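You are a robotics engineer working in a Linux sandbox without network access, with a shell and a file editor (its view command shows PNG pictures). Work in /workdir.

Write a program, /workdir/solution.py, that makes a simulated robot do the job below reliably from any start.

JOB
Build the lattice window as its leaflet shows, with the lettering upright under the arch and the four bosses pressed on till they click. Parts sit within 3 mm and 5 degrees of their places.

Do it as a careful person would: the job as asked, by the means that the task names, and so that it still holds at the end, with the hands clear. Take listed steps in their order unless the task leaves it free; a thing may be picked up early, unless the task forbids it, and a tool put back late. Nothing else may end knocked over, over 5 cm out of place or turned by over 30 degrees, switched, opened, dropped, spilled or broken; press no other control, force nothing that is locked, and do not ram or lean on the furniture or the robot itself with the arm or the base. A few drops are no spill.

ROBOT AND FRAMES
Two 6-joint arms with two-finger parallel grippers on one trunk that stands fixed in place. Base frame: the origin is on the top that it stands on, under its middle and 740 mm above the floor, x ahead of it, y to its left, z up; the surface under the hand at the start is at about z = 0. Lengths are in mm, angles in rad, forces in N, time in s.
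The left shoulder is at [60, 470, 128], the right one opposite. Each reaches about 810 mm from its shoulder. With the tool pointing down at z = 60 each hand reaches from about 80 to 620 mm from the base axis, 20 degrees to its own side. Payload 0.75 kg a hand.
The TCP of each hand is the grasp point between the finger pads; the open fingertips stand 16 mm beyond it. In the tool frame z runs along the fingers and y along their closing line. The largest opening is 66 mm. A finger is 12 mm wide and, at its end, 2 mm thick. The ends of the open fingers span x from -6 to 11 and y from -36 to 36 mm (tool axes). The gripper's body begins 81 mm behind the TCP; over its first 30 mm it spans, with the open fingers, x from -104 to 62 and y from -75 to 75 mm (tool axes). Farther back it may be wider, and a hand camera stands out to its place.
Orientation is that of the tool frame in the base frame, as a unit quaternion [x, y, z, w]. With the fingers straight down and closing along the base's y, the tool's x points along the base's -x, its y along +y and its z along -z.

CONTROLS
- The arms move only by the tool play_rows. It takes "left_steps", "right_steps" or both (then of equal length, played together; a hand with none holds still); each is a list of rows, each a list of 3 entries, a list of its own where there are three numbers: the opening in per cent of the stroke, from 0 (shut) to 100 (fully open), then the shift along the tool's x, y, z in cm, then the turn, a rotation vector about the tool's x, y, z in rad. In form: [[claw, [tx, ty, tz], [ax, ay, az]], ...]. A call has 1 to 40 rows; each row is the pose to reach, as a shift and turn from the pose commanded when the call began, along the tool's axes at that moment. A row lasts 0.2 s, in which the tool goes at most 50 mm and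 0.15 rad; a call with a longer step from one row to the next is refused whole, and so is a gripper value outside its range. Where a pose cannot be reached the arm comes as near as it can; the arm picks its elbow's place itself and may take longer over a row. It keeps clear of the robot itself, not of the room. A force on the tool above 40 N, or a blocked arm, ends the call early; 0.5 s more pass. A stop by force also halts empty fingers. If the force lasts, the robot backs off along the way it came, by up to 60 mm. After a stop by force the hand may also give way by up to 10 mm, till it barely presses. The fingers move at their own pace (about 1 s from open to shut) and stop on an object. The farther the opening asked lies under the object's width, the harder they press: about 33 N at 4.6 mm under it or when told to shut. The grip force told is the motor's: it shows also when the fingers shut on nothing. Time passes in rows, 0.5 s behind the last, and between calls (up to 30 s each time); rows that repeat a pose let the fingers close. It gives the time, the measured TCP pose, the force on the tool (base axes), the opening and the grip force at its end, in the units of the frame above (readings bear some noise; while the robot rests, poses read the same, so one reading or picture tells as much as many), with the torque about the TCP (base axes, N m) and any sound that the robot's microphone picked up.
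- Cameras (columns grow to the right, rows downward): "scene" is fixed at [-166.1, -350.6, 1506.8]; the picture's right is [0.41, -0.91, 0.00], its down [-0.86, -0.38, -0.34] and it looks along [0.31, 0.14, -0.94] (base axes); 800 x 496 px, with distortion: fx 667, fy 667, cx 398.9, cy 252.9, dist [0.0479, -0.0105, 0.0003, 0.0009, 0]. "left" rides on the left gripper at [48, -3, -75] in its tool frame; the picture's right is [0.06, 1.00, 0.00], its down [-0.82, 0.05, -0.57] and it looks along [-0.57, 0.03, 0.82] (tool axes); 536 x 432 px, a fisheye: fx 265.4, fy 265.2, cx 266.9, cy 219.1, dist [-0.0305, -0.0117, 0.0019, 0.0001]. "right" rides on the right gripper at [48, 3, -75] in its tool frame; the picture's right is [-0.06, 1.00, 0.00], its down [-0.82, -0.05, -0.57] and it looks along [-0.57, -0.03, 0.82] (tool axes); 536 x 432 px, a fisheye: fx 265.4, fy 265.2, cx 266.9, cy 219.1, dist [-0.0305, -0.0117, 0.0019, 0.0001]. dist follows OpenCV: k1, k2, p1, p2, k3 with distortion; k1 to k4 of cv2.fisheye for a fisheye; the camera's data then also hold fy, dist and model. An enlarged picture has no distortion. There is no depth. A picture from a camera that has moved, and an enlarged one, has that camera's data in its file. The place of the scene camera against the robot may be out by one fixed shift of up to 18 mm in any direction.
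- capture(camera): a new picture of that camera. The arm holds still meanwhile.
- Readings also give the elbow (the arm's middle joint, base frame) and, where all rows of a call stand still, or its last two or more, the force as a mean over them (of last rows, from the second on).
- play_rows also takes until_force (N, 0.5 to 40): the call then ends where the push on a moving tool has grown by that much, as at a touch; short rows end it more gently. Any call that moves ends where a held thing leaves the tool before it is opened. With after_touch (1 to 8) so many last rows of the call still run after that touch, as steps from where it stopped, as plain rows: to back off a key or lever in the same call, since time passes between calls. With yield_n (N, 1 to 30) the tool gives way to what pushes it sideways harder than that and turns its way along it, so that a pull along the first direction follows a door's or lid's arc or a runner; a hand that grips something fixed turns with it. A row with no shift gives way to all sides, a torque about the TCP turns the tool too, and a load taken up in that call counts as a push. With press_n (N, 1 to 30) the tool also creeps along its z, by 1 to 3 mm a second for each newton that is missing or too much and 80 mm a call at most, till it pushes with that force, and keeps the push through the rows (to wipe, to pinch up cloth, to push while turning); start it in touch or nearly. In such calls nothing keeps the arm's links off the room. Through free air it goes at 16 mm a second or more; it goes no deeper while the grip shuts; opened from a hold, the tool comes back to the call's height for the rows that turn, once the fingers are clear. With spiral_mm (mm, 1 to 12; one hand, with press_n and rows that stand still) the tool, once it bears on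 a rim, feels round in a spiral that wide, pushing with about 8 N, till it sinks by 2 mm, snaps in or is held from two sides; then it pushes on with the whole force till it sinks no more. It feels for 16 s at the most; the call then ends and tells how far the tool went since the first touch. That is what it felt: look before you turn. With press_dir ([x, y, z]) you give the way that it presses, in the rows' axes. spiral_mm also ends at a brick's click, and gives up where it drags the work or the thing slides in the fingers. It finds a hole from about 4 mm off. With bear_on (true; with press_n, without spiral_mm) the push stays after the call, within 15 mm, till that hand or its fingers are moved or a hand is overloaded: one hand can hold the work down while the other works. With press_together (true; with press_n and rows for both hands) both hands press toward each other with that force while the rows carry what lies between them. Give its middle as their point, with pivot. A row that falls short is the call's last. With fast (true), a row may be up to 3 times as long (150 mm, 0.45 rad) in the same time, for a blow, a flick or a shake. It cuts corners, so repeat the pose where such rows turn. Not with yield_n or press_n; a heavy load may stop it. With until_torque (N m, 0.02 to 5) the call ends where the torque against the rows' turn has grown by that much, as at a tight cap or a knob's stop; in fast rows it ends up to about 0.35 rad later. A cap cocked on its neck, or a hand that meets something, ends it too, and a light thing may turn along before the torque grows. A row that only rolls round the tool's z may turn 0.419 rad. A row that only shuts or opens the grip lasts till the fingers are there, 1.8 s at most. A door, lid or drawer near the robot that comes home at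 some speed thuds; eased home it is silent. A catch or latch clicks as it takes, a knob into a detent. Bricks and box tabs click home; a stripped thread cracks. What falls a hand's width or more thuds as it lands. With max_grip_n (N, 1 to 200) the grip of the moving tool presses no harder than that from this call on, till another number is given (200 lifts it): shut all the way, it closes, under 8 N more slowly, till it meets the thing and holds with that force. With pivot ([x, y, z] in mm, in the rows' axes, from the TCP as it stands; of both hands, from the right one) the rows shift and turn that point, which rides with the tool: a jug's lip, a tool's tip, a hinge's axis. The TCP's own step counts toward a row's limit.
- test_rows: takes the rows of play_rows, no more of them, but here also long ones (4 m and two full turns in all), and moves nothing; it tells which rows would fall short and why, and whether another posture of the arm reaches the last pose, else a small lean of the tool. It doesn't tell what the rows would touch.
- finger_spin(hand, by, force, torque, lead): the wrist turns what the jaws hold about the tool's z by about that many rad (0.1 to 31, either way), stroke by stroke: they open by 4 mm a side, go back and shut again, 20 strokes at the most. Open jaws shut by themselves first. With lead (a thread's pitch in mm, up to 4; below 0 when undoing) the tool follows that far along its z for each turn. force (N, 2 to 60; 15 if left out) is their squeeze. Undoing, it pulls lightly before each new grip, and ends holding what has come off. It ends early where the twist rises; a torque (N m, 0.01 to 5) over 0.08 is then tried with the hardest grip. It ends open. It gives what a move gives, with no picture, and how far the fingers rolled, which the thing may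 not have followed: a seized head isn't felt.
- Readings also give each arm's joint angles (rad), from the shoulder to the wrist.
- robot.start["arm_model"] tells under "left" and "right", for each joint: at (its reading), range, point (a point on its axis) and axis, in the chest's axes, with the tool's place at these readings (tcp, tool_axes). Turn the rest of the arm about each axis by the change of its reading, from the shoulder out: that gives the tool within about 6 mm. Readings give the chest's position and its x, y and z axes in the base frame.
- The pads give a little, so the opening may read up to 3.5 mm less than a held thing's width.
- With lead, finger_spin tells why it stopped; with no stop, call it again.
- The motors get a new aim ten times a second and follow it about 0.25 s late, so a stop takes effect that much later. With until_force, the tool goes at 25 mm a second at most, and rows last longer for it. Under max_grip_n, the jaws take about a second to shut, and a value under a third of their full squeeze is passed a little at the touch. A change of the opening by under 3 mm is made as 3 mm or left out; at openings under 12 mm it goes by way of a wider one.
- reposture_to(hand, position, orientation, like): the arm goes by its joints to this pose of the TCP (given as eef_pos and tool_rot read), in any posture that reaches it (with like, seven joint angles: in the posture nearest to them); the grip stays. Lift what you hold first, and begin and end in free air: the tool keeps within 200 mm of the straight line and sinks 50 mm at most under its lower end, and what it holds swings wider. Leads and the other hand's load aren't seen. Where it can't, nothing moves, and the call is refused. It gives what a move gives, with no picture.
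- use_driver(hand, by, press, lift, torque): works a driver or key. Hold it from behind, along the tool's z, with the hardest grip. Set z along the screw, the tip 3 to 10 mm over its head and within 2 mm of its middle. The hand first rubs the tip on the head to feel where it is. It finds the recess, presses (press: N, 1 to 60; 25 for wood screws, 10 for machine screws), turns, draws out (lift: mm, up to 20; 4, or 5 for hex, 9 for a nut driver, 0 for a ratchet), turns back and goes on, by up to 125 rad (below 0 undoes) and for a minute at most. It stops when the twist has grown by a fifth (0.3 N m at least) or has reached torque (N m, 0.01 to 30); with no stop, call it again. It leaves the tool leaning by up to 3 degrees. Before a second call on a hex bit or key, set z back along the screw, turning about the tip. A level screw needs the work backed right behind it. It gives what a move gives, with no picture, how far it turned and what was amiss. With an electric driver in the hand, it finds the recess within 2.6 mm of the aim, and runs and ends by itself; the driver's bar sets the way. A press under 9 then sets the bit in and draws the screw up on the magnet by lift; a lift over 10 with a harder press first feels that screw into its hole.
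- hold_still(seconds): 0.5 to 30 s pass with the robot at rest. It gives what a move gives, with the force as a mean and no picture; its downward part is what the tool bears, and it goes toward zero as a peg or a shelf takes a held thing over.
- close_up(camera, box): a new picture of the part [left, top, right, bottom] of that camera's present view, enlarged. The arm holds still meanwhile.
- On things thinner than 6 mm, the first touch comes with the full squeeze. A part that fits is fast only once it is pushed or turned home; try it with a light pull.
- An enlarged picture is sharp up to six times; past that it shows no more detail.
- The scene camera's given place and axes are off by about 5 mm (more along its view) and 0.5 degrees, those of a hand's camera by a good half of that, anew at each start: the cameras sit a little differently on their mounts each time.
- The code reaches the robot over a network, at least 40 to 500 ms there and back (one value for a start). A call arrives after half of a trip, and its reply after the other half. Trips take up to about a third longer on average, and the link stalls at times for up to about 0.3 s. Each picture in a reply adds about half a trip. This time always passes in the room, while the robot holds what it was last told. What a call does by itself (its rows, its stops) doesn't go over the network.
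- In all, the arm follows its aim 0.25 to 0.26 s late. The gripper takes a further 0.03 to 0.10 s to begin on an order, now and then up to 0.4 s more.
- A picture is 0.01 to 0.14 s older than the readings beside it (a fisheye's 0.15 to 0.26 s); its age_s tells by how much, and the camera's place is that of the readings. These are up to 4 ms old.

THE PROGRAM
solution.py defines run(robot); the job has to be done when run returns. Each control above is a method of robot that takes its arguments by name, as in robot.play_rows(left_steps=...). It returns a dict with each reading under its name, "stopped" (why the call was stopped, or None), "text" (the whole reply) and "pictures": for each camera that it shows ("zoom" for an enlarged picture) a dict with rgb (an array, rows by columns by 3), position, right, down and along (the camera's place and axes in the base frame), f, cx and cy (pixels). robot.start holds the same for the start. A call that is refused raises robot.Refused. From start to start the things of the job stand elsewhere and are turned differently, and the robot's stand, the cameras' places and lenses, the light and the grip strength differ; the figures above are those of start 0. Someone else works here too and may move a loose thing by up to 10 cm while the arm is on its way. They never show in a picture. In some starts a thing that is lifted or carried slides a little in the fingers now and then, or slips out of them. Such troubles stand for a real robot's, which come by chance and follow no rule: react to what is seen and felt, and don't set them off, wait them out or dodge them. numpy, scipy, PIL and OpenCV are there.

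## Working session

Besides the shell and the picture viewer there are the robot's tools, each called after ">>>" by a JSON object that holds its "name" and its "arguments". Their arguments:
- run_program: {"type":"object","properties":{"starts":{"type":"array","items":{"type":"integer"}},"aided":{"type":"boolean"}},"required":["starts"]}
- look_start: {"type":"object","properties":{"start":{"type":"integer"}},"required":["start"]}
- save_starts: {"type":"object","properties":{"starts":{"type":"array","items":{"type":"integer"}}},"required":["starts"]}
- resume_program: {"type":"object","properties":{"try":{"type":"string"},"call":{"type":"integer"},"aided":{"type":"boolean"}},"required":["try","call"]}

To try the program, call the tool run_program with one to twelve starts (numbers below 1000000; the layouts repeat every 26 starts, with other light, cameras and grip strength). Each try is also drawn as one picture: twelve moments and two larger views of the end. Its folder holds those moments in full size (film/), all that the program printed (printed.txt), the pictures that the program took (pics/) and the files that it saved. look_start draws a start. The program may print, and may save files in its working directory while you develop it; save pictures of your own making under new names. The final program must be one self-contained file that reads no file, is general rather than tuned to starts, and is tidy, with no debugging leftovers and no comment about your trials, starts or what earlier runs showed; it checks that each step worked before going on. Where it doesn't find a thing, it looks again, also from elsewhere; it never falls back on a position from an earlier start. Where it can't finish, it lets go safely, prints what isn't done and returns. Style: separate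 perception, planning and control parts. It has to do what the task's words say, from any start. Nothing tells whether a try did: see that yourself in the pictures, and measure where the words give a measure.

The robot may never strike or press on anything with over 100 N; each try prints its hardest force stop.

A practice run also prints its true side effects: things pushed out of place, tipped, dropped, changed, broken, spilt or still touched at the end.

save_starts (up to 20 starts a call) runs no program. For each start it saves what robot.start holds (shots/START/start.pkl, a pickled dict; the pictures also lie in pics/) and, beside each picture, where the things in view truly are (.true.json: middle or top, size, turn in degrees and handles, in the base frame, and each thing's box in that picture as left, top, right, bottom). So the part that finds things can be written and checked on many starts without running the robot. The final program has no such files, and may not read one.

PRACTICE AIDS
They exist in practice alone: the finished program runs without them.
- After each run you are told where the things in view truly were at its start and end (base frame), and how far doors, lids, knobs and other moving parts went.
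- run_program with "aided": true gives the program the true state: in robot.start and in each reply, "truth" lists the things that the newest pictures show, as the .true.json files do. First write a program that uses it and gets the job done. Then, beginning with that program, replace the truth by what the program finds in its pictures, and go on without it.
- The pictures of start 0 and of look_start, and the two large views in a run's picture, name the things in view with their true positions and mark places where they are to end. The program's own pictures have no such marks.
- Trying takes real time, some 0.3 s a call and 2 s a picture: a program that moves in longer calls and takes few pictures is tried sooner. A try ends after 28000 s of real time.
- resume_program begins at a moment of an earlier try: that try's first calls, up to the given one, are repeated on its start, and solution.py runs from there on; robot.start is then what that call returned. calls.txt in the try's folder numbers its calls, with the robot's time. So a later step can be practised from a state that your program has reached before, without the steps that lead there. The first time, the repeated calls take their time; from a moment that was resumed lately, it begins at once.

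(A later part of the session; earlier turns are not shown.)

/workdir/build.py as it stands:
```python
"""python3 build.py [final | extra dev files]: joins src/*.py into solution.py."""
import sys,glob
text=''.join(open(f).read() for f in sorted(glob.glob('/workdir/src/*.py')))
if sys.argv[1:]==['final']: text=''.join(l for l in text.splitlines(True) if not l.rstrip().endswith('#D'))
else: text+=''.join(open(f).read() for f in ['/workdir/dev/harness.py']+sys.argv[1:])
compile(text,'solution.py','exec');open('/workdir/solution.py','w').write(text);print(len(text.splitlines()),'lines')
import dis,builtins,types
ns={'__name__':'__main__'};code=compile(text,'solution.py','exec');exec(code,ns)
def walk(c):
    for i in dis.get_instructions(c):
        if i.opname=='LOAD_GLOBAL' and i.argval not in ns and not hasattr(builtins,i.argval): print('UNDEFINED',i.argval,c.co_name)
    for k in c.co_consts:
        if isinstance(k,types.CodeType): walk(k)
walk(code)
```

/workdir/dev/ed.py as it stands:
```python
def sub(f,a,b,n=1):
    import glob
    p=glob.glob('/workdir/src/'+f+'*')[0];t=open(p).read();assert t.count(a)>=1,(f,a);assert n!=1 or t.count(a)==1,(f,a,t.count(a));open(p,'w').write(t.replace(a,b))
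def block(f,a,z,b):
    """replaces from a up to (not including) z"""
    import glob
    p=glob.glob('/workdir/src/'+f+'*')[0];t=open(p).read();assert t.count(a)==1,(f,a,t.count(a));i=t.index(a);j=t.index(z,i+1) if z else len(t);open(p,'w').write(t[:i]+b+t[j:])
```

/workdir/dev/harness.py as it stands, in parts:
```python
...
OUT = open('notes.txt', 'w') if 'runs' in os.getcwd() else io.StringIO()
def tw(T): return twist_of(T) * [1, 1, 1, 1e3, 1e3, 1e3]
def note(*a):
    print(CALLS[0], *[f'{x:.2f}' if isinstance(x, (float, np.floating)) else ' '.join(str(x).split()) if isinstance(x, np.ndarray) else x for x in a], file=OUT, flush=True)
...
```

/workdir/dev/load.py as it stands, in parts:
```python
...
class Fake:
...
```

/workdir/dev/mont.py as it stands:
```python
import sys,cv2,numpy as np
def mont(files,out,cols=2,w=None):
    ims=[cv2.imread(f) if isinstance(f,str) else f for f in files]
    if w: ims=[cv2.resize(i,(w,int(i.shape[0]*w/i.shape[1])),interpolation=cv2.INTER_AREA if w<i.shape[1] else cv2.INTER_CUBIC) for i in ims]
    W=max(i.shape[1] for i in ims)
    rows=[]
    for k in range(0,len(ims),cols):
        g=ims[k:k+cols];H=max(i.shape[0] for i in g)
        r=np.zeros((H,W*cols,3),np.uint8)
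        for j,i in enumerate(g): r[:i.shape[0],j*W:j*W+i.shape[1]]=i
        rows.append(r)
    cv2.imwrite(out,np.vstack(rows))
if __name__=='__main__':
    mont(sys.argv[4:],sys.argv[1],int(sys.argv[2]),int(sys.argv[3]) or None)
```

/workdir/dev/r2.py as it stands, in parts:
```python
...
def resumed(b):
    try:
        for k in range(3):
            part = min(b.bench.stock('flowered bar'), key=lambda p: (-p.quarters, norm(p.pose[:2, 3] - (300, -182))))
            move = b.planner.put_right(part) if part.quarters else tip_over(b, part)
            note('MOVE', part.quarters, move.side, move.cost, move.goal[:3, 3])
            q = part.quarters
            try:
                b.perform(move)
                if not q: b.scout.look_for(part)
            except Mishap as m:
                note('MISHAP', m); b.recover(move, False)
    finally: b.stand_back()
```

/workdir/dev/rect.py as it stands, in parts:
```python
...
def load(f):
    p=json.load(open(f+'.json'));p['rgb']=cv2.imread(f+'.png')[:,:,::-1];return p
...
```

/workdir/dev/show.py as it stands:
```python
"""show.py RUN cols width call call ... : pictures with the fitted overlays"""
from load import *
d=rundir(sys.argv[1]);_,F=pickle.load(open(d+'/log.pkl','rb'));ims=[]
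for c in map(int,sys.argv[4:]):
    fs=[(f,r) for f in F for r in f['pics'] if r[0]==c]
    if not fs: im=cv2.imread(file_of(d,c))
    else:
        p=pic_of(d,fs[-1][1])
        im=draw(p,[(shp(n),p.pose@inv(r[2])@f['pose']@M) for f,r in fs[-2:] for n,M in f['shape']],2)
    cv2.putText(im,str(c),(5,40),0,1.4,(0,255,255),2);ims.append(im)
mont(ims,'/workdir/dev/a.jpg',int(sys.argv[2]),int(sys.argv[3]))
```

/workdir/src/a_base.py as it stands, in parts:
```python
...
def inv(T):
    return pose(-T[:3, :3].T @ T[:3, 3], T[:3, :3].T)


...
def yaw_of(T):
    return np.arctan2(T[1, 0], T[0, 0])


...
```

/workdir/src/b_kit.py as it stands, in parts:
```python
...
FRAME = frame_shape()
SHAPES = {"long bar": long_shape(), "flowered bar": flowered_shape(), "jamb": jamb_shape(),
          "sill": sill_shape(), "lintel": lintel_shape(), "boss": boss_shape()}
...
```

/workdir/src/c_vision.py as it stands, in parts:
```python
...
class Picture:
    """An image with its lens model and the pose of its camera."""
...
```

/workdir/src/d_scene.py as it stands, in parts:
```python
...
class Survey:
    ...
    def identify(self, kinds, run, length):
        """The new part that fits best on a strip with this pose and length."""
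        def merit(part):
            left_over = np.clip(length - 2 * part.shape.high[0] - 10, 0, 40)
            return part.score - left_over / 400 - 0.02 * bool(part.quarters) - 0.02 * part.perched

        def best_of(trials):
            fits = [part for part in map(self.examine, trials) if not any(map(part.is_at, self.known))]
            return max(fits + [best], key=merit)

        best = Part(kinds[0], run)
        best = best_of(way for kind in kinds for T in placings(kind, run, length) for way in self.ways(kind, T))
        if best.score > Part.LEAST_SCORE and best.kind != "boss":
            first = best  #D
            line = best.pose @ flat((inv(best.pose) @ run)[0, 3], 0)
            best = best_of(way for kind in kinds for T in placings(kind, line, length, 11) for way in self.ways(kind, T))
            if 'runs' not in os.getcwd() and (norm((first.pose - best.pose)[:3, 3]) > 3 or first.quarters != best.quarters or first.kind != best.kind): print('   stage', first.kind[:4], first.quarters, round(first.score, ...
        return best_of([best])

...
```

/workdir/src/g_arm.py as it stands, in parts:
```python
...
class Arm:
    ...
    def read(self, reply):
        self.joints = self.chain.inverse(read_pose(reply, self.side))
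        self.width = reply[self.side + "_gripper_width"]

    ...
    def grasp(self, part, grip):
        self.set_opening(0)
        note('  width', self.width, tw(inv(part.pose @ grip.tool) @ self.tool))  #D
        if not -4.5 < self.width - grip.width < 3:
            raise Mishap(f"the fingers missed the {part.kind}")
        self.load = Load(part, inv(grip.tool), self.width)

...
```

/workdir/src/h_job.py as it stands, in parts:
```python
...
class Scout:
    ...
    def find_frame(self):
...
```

```bash
cd /workdir/dev; python3 show.py 024_start5 4 450 267 270 358 361; cat o5.txt o3.txt | cut -c1-170 | sed 's/flowered bar/fl/g; s/long bar/lo/g; s/\.0//g; s/np.float64//' | tr -d "(',)" | cut -c1-100
```

```text
72 50s 14 0.6660632463124277 TRUE []
98 17s [lo 0 0.7 [133 116 0] 75] TRUE [[138 102 8] 76 0 [378 410 8] -90 0 [475 79 8] -148 0 [602 -22
   stage flow 2 0.56 long 1 0.6 21 98
107 23s [lo 0 0.68 [133 115 0] 76] TRUE [[138 102 8] 76 0 [378 410 8] -90 0 [475 79 8] -148 0 [602 -
243 16s [fl 1 0.76 [312 185 22] 5] TRUE [[318 169 28] 4 90 [378 410 8] -90 0 [475 79 8] -148 0 [602 
249 18s [fl 1 0.75 [312 185 22] -176] TRUE [[318 169 28] 4 90 [378 410 8] -90 0 [475 79 8] -148 0 [6
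291 9s [fl 1 0.68 [148 139 0] 106] TRUE [[154 126 6] -74 90 [378 410 8] -90 0 [475 79 8] -148 0 [602
300 8s [fl 1 0.75 [147 141 0] 106] TRUE [[154 126 6] -74 90 [378 410 8] -90 0 [475 79 8] -148 0 [602
334 9s [fl 1 0.66 [120 174 0] 89] TRUE [[126 160 6] -91 90 [378 410 8] -90 0 [475 79 8] -148 0 [602 
343 13s [fl 1 0.73 [120 174 0] 89] TRUE [[126 160 6] -91 90 [378 410 8] -90 0 [475 79 8] -148 0 [602
375 9s [fl 0 0.74 [109 173 0] 90] TRUE [[115 160 8] -90 0 [378 410 8] -90 0 [475 79 8] -148 0 [602 -
384 11s [fl 0 0.7 [108 174 0] 90] TRUE [[115 160 8] -90 0 [378 410 8] -90 0 [475 79 8] -148 0 [602 -
439 12s [fl 1 0.61 [294 -180 0] -13] TRUE [[299 -196 6] 167 90 [378 410 8] -90 0 [475 79 8] -148 0 [
445 12s [fl 1 0.65 [295 -180 0] -13] TRUE [[299 -196 6] 167 90 [378 410 8] -90 0 [475 79 8] -148 0 [
475 5s [fl 1 0.69 [189 -163 0] 0] TRUE [[194 -179 6] -180 90 [378 410 8] -90 0 [475 79 8] -148 0 [60
481 6s [fl 1 0.66 [190 -163 0] 0] TRUE [[194 -179 6] -180 90 [378 410 8] -90 0 [475 79 8] -148 0 [60
511 7s [fl 0 0.73 [191 -151 0] 180] TRUE [[196 -167 8] 179 0 [378 410 8] -90 0 [475 79 8] -148 0 [60
517 9s [fl 0 0.65 [191 -151 0] 0] TRUE [[196 -167 8] 179 0 [378 410 8] -90 0 [475 79 8] -148 0 [602 
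536 8s [fl 0 0.74 [192 -151 0] 0] TRUE [[196 -166 8] 180 0 [378 410 8] -90 0 [475 79 8] -148 0 [602 
542 10s [fl 0 0.65 [192 -150 0] 0] TRUE [[196 -166 8] 180 0 [378 410 8] -90 0 [475 79 8] -148 0 [602
658 14s [fl 0 0.72 [412 -110 0] 90] TRUE [[416 -127 8] 90 0 [378 410 8] -90 0 [475 79 8] -148 0 [602
664 13s [fl 0 0.67 [411 -111 0] 90] TRUE [[416 -127 8] 90 0 [378 410 8] -90 0 [475 79 8] -148 0 [602
713 11s [fl 0 0.65 [121 -58 0] 90] TRUE [[125 -73 8] 90 0 [378 410 8] -90 0 [475 79 8] -148 0 [602 -
724 13s [fl 0 0.67 [120 -57 0] 90] TRUE [[125 -73 8] 90 0 [378 410 8] -90 0 [475 79 8] -148 0 [602 -
951 10s [lintel 0 0.81 [417 440 0] -89] TRUE [[435 423 8] -90 0 [475 79 8] -148 0 [602 -223 8] -56 0
957 12s [lintel 0 0.9 [417 440 0] -89] TRUE [[435 423 8] -90 0 [475 79 8] -148 0 [602 -223 8] -56 0]
977 37s [lintel 0 0.82 [447 292 0] -89] TRUE [[465 276 8] -89 0 [475 79 8] -148 0 [602 -223 8] -56 0
983 9s [lintel 0 0.9 [447 292 0] -89] TRUE [[465 276 8] -89 0 [475 79 8] -148 0 [602 -223 8] -56 0]
1085 2s [boss 0 0.81 [448 -36 0] 138] TRUE [[475 79 8] -148 0 [453 -53 8] 138 0 [602 -223 8] -56 0]
1092 4s [boss 0 0.71 [449 -36 0] 116] TRUE [[475 79 8] -148 0 [453 -53 8] 138 0 [602 -223 8] -56 0]
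1112 2s [boss 0 0.87 [445 -41 0] 134] TRUE [[475 79 8] -148 0 [451 -58 8] 126 0 [602 -223 8] -56 0]
1119 3s [boss 0 0.69 [445 -41 0] 100] TRUE [[475 79 8] -148 0 [451 -58 8] 126 0 [602 -223 8] -56 0]
1198 2s [boss 0 0.69 [470 94 0] 0] TRUE [[475 78 8] -148 0 [236 -4 47] 0 0 [404 -4 47] 113 0 [602 -2
1204 2s [boss 0 0.73 [469 94 0] 75] TRUE [[475 78 8] -148 0 [236 -4 47] 0 0 [404 -4 47] 113 0 [602 -
1299 2s [boss 0 0.82 [145 113 0] 68] TRUE [[404 202 47] -24 0 [236 -4 47] 0 0 [404 -4 47] 113 0 [151
1308 2s [boss 0 0.82 [145 112 0] 29] TRUE [[404 202 47] -24 0 [236 -4 47] 0 0 [404 -4 47] 113 0 [151
74 68s 15 0.6610378087378265 TRUE []
183 22s [lo 0 0.68 [163 48 0] 96] TRUE [[175 45 8] -84 0]
248 38s [lo 0 0.69 [163 49 0] 96] TRUE [[175 45 8] -84 0]
259 41s [lo 0 0.64 [162 48 0] 96] TRUE [[175 45 8] -84 0]
318 16s [lo 1 0.79 [290 170 0] -83] TRUE [[303 167 6] 97 90]
324 14s [lo 1 0.7 [291 170 0] -83] TRUE [[303 167 6] 97 90]
353 15s [lo 1 0.81 [268 200 0] 129] TRUE [[280 197 6] -50 90]
359 17s [lo 1 0.69 [267 200 0] 130] TRUE [[280 197 6] -50 90]
388 18s [lo 0 0.72 [257 191 0] 130] TRUE [[269 188 8] -50 0]
394 16s [lo 0 0.67 [256 191 0] 130] TRUE [[269 188 8] -50 0]
412 8s [] TRUE [[269 188 8] -50 0]
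477 37s [lo 0 0.78 [257 191 0] 130] TRUE [[269 188 8] -50 0]
485 35s [lo 0 0.68 [257 191 0] 130] TRUE [[269 188 8] -50 0]
566 37s [lo 0 0.74 [254 193 0] 129] TRUE [[266 189 8] -51 0]
574 36s [lo 0 0.66 [254 193 0] 129] TRUE [[266 189 8] -51 0]
647 14s [fl 1 0.61 [306 -155 16] 0] TRUE [[319 -157 25] -180 50]
   stage flow 0 0.54 flow 2 0.57 3 172
653 17s [fl 2 0.57 [304 -157 15] 1] TRUE [[319 -157 25] -180 50]
670 7s [fl 1 0.63 [306 -155 18] 0] TRUE [[319 -157 25] -180 46]
676 18s [fl 1 0.59 [307 -155 16] 0] TRUE [[319 -157 25] -180 46]
754 23s [fl 1 0.64 [307 -154 17] 0] TRUE [[319 -157 25] -180 46]
   stage flow 2 0.51 flow 1 0.54 3 168
761 20s [fl 1 0.54 [307 -154 19] 0] TRUE [[319 -157 25] -180 46]
777 9s [fl 1 0.63 [307 -156 16] 0] TRUE [[319 -157 25] -180 46]
783 13s [fl 1 0.57 [307 -152 21] 0] TRUE [[319 -157 25] -180 46]
813 6s [fl 1 0.75 [148 -150 0] 88] TRUE [[161 -153 6] -91 90]
819 6s [fl 1 0.72 [148 -150 0] 88] TRUE [[161 -153 6] -91 90]
852 6s [fl 1 0.74 [155 -141 0] 89] TRUE [[167 -144 6] -91 90]
858 10s [fl 1 0.73 [155 -141 0] 89] TRUE [[167 -144 6] -91 90]
890 8s [fl 1 0.73 [154 -141 0] 89] TRUE [[167 -144 6] -91 90]
896 9s [fl 1 0.74 [154 -141 0] 89] TRUE [[167 -144 6] -91 90]
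928 7s [fl 1 0.74 [155 -143 0] 89] TRUE [[167 -146 6] -91 90]
934 8s [fl 1 0.72 [154 -142 0] 89] TRUE [[167 -146 6] -91 90]
967 6s [fl 1 0.71 [157 -140 0] 89] TRUE [[169 -143 6] -91 90]
   stage flow 2 0.48 flow 0 0.57 12 107
973 12s [fl 1 0.73 [157 -140 0] 90] TRUE [[169 -143 6] -91 90]
1005 8s [fl 1 0.72 [156 -140 0] 90] TRUE [[169 -143 6] -90 90]
1011 9s [fl 1 0.7 [156 -140 0] 90] TRUE [[169 -143 6] -90 90]
1043 8s [fl 1 0.69 [157 -142 0] 90] TRUE [[169 -145 6] -90 90]
1049 9s [fl 1 0.68 [157 -142 0] 90] TRUE [[169 -145 6] -90 90]
1080 8s [fl 1 0.7 [156 -141 0] 90] TRUE [[169 -144 6] -90 90]
1086 9s [fl 1 0.68 [157 -141 0] 90] TRUE [[169 -144 6] -90 90]
1118 6s [fl 1 0.7 [157 -142 0] 92] TRUE [[170 -145 6] -88 90]
1124 6s [fl 1 0.67 [157 -143 0] 92] TRUE [[170 -145 6] -88 90]
1156 6s [fl 1 0.71 [156 -143 0] 90] TRUE [[169 -145 6] -90 90]
   stage flow 2 0.46 flow 2 0.46 3 107
1162 11s [fl 1 0.7 [157 -142 0] 90] TRUE [[169 -145 6] -90 90]
1195 6s [fl 1 0.75 [155 -141 0] 89] TRUE [[167 -145 6] -91 90]
1201 7s [fl 1 0.72 [155 -142 0] 89] TRUE [[167 -145 6] -91 90]
1232 7s [fl 1 0.75 [156 -141 0] 89] TRUE [[168 -145 6] -90 90]
1238 14s [fl 1 0.71 [156 -142 0] 89] TRUE [[168 -145 6] -90 90]
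1271 7s [fl 1 0.73 [155 -142 0] 89] TRUE [[168 -145 6] -91 90]
1277 8s [fl 1 0.68 [156 -142 0] 89] TRUE [[168 -145 6] -91 90]
1310 10s [fl 1 0.74 [154 -142 0] 89] TRUE [[166 -145 6] -91 90]
   stage flow 2 0.49 flow 1 0.5 52 107
1316 16s [fl 1 0.73 [154 -142 0] 88] TRUE [[166 -145 6] -91 90]
1349 6s [fl 1 0.71 [155 -141 0] 91] TRUE [[168 -145 6] -90 90]
1355 10s [fl 1 0.68 [156 -142 0] 90] TRUE [[168 -145 6] -90 90]
1387 10s [fl 1 0.81 [155 -142 0] 90] TRUE [[167 -145 6] -90 90]
1393 11s [fl 1 0.68 [155 -142 0] 90] TRUE [[167 -145 6] -90 90]
1425 8s [fl 1 0.73 [155 -142 0] 89] TRUE [[168 -145 6] -91 90]
1431 11s [fl 1 0.69 [155 -141 0] 89] TRUE [[168 -145 6] -91 90]
1463 9s [fl 0 0.8 [144 -142 0] 89] TRUE [[157 -145 8] -91 0]
1469 15s [fl 0 0.73 [144 -142 0] 89] TRUE [[157 -145 8] -91 0]
1574 7s [fl 1 0.72 [567 -471 0] 87] TRUE [[579 -474 6] 87 90]
1580 6s [fl 1 0.73 [566 -472 0] 87] TRUE [[579 -474 6] 87 90]
1611 10s [fl 1 0.71 [513 -396 0] -179] TRUE [[525 -399 6] -179 90]
1617 10s [fl 1 0.61 [512 -396 0] -179] TRUE [[525 -399 6] -179 90]
1646 13s [fl 1 0.69 [514 -394 0] 179] TRUE [[528 -396 6] 179 90]
1652 13s [fl 1 0.63 [515 -393 0] 179] TRUE [[528 -396 6] 179 90]
1683 12s [fl 0 0.8 [515 -405 0] 0] TRUE [[527 -407 8] -180 0]
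1689 13s [fl 0 0.67 [515 -405 0] 0] TRUE [[527 -407 8] -180 0]
1815 57s [jamb 0 0.81 [325 -475 0] 168] TRUE [[338 -478 8] -12 0]
1821 69s [jamb 0 0.85 [325 -476 0] 168] TRUE [[338 -478 8] -12 0]
1975 44s [lintel 0 0.79 [120 0 0] -90] TRUE [[144 -3 8] -90 0]
1986 41s [lintel 0 0.84 [119 0 0] -90] TRUE [[144 -3 8] -90 0]
2084 3s [boss 0 0.79 [470 -545 0] 53] TRUE [[485 -546 8] -171 0]
2090 4s [boss 0 0.78 [470 -545 0] 68] TRUE [[485 -546 8] -171 0]
2171 2s [boss 0 0.76 [460 -158 0] 112] TRUE [[473 -159 8] 54 0]
2177 3s [boss 0 0.66 [459 -158 0] 90] TRUE [[473 -159 8] 54 0]
```

View /workdir/dev/a.jpg

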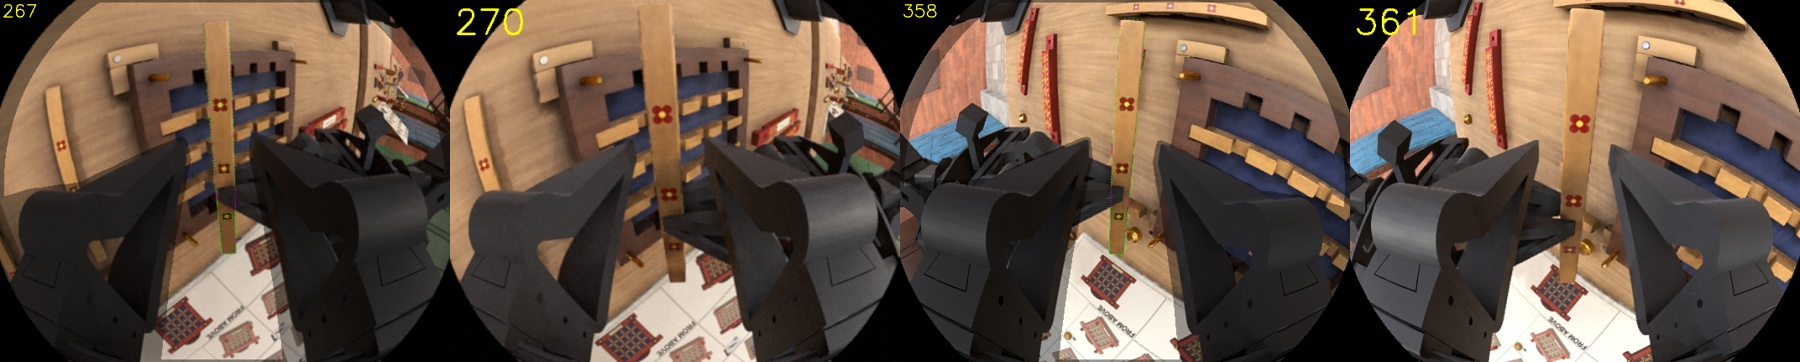

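```bash
cd /workdir/dev; export OMP_NUM_THREADS=1 OPENBLAS_NUM_THREADS=1; (python3 -u sv.py 021_start8 189 381 | cut -c1-150; cp a.jpg b.jpg) > o8.txt & python3 -u sv.py 021_start5 72 | grep -v "boss\|jamb\|sill\|lintel" | tail -16; wait; cat o8.txt; python3 -c "
import cv2
from mont import mont
a=cv2.imread('a.jpg');b=cv2.imread('b.jpg');print(a.shape,b.shape)"
```

```text
   patch [136.8  124.19] 3708 red 0.05 yel 0.10
   patch [ 297.76 -164.42] 2752 red 0.05 yel 0.12
   patch [228.46 528.93] 2688 red 0.04 yel 0.10
   patch [ 75.23 -49.32] 2284 red 0.09 yel 0.12
   patch [464.34  99.67] 916 red 0.07 yel 0.33
   patch [ 367.26 -392.81] 828 red 0.06 yel 0.22
   patch [ 592.73 -209.72] 740 red 0.11 yel 0.33
72   blob flowered bar 0 0.70 [294.95 -71.87 0. ] 206.75
72   blob flowered bar 0 0.73 [ 410.96 -109.26 0. ] 174.13
72   blob flowered bar 0 0.10 [376.87 -50.66 0. ] 68.65
72   blob long bar 0 0.75 [302.79 381.77 0. ] 210.44
72   blob long bar 0 0.67 [132.38 118.13 0. ] 210.47
72   blob flowered bar 0 0.67 [ 298.47 -165.48 0. ] 168.20
72   blob long bar 0 0.73 [222.29 540.56 0. ] 204.84
72   blob flowered bar 0 0.51 [ 69.06 -49.36 0. ] 162.00
72 86s (14, np.float64(0.6660632463124277)) TRUE []
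   patch [ 316.12 -257.56] 2924 red 0.04 yel 0.11
   patch [334.25 -11.67] 2880 red 0.05 yel 0.13
   patch [ 281.68 -400.42] 2708 red 0.10 yel 0.19
   patch [ 194.11 -345.27] 2696 red 0.10 yel 0.17
   patch [ 473.56 -318.3 ] 1132 red 0.07 yel 0.17
   patch [ 473.04 -204.85] 708 red 0.09 yel 0.42
   patch [ 435.49 -263.52] 628 red 0.10 yel 0.45
189   blob long bar 0 0.76 [332.53 -38.17 18.97] 220.15
189   blob long bar 2 0.44 [ 225.43 -409.21 0. ] 104.49
189   blob flowered bar 1 0.38 [ 171.82 -343.53 0. ] 118.14
189   blob flowered bar 1 0.15 [ 518.16 -252.33 12.85] 34.03
189   blob flowered bar 1 0.20 [ 436.74 -262.2 0. ] 28.48
189 51s [('long bar', 0, 0.76, [333, -38, 19], 93)] TRUE [([332.0, -32.0, 27.0], -87.0, 8)]
   patch [ 182.98 -346.79] 3184 red 0.09 yel 0.14
   patch [ 317.07 -258.21] 2592 red 0.04 yel 0.09
   patch [ 413.35 -200.67] 2416 red 0.06 yel 0.15
   patch [ 475.33 -334.53] 1816 red 0.07 yel 0.16
   patch [ 435.9  -264.63] 604 red 0.08 yel 0.43
381   blob flowered bar 0 0.00 [ 174.68 -338.66 0. ] 158.18
   stage flow 0 0.58 flow 2 0.69 23 193
381   blob flowered bar 2 0.72 [ 364.23 -193.81 23.99] 192.68
381   blob flowered bar 2 0.30 [ 396.67 -207.1 22.87] 78.00
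381   blob flowered bar 1 0.22 [ 433.58 -260.94 0. ] 29.82
381 21s [('flowered bar', 2, 0.72, [364, -194, 24], 179)] TRUE [([352.0, -185.0, 30.0], -1.0, 1)]
(812, 1800, 3) (1183, 1800, 3)
```

View /workdir/dev/b.jpg

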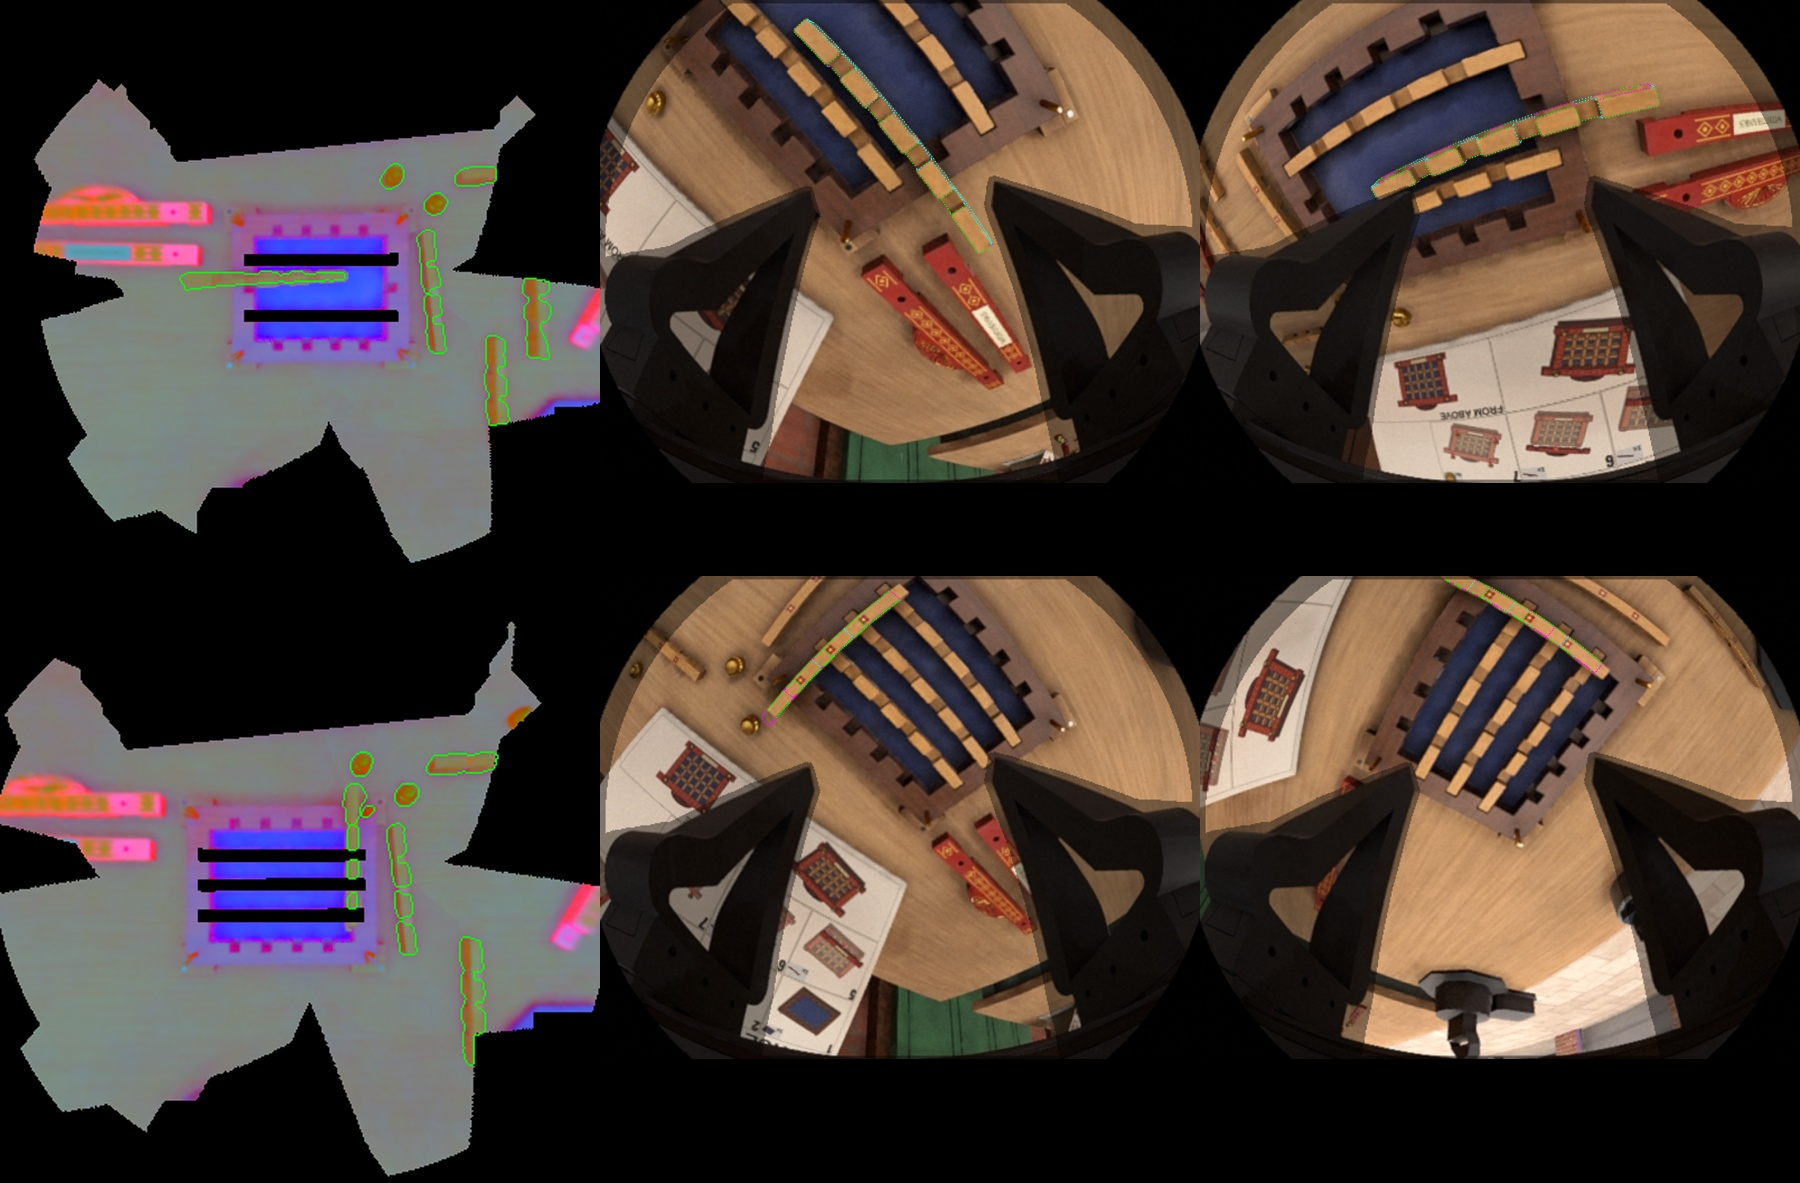

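```bash
cd /workdir/dev; cat > p1.py <<'E'
exec(open('/workdir/dev/ed.py').read())
sub('d_','''            first = best  #D
''','')
block('d_','''            if 'runs' not in os.getcwd()''','        return best_of([best])','')
sub('g_',"note('  width', self.width, tw(inv(part.pose @ grip.tool) @ self.tool))","note('  width', self.width)")
E
python3 p1.py; cat > t7.py <<'E'
exec(open("/workdir/dev/load.py").read())
for s in sorted(map(int,os.listdir('/workdir/shots'))):
    r=Fake(s);OUT=io.StringIO()
    F=find_frame(Picture(r.start['pictures']['scene']))
    t=[t for t in r.start['truth'] if t['name']=='window frame'][0]
    print(s,None if F is None else ((F[:2,3]-t['centre'][:2]).round(),round(np.degrees(yaw_of(F))-t['yaw'],1)),[l.split()[3] for l in OUT.getvalue().splitlines()],end='; ')
E
python3 t7.py | sed 's/array//g; s/np.float64//g'; cd ..; python3 build.py; cp -r src dev/src_025; cat dev/st.py
```

```text
0 (([ 2., -6.]), (0.6)) ['0.84']; 1 (([-4., 10.]), (-0.3)) ['0.76']; 2 (([-4.,  1.]), (-0.1)) ['0.77']; 3 (([-11.,  10.]), (0.8)) ['0.50']; 4 (([7., 1.]), (0.3)) ['0.74']; 5 (([-6., 16.]), (0.3)) ['0.68']; 6 (([-6., -2.]), (0.1)) ['0.71']; 7 (([  4., -14.]), (-0.3)) ['0.75']; 8 (([ 1., -7.]), (0.3)) ['0.78']; 9 (([-5.,  9.]), (-0.3)) ['0.75']; 10 (([ 3., -8.]), (0.2)) ['0.74']; 11 (([5., 5.]), (0.2)) ['0.63']; 12 (([-13.,  -0.]), (0.5)) ['0.80']; 13 (([ 16., -10.]), (0.2)) ['0.85']; 14 (([5., 2.]), (0.3)) ['0.71']; 15 (([12., 10.]), (-0.2)) ['0.56']; 16 (([ 2., -5.]), (0.4)) ['0.60']; 17 (([13.,  1.]), (0.2)) ['0.78']; 18 (([-0., 11.]), (-0.0)) ['0.80']; 19 (([-1., -7.]), (-0.2)) ['0.68']; 20 (([-9., -8.]), (0.3)) ['0.80']; 2184 lines
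"""st.py RUN: statistics from notes"""
import sys,glob,re,numpy as np
np.set_printoptions(precision=2,suppress=True,linewidth=200)
vec=lambda l:[np.array(m.split(),float) for m in re.findall(r'\[([^\]]*)\]',l)]
A=[];G=[];H=[];S=[];W=[]
for d in sorted(glob.glob(f'/workdir/runs/{sys.argv[1]}*')):
    out=[];na=0
    for l in open(d+'/notes.txt'):
        w=l.split()
        if len(w)<2: continue
        if w[1]=='MOVE': out.append([w[2][:2]+('>' if 'None' in l else ''),0,'']);kind=w[2]
        if w[1]=='appr': na+=1
        if w[1]=='hover': out[-1][1]+=1;H.append(vec(l)[0])
        if w[1]=='at': G.append(vec(l)[0])
        if w[1]=='MISHAP': out[-1][2]='!'+w[0]
        if w[1]=='SEATED': S.append((kind,float(w[2]),*vec(l)[0]))
        if w[1]=='held' and (abs(vec(l)[0][[0,2]]).max()>3.5 or abs(vec(l)[0][4])>45): W.append(d[-8:]+' '+l.strip())
    print(d.split('start')[1],'appr',na,' '.join(f'{a}{b or ""}{c}' for a,b,c in out))
print('hover sd',np.std(H,0),'mean',np.mean(H,0),len(H));print('grip mean',np.mean(G,0)[:3],'sd',np.std(G,0)[:3],'max',np.abs(G).max(0)[:3])
for k in dict.fromkeys(s[0] for s in S):
    a=np.array([s[1:] for s in S if s[0]==k]);print(k,len(a),'score>=',a[:,0].min(),'z',a[:,3].min(),a[:,3].max(),'pitch',abs(a[:,5]).max(),'xy',abs(a[:,1:3]).max())
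if len(sys.argv)>2: print('\n'.join(W))Traceback (most recent call last):
  File "/workdir/dev/t7.py", line 5, in <module>
    t=[t for t in r.start['truth'] if t['name']=='window frame'][0]
      ~~~~~~~~~~~~~~~~~~~~~~~~~~~~~~~~~~~~~~~~~~~~~~~~~~~~~~~~~~^^^
IndexError: list index out of range
```

```bash
cd /workdir/dev; sed -i "s/for s in sorted(map(int,os.listdir('\/workdir\/shots'))):/for s in sorted(map(int,os.listdir('\/workdir\/shots')))[21:]:/; s/t=\[t for t in r.start\['truth'\] if t\['name'\]=='window frame'\]\[0\]/t=([t for t in r.start['truth'] if t['name']=='window frame']+[dict(centre=[0,0],yaw=0)])[0]/" t7.py; python3 t7.py | sed 's/array//g; s/np.float64//g'
```

```text
21 (([317., -85.]), (-89.7)) ['0.81']; 22 (([-1., -7.]), (-0.1)) ['0.71']; 23 (([ 1., 21.]), (-0.1)) ['0.74']; 24 (([ 4., -3.]), (-0.3)) ['0.21', '0.90']; 25 (([-17.,  -5.]), (0.2)) ['0.75']; 
```

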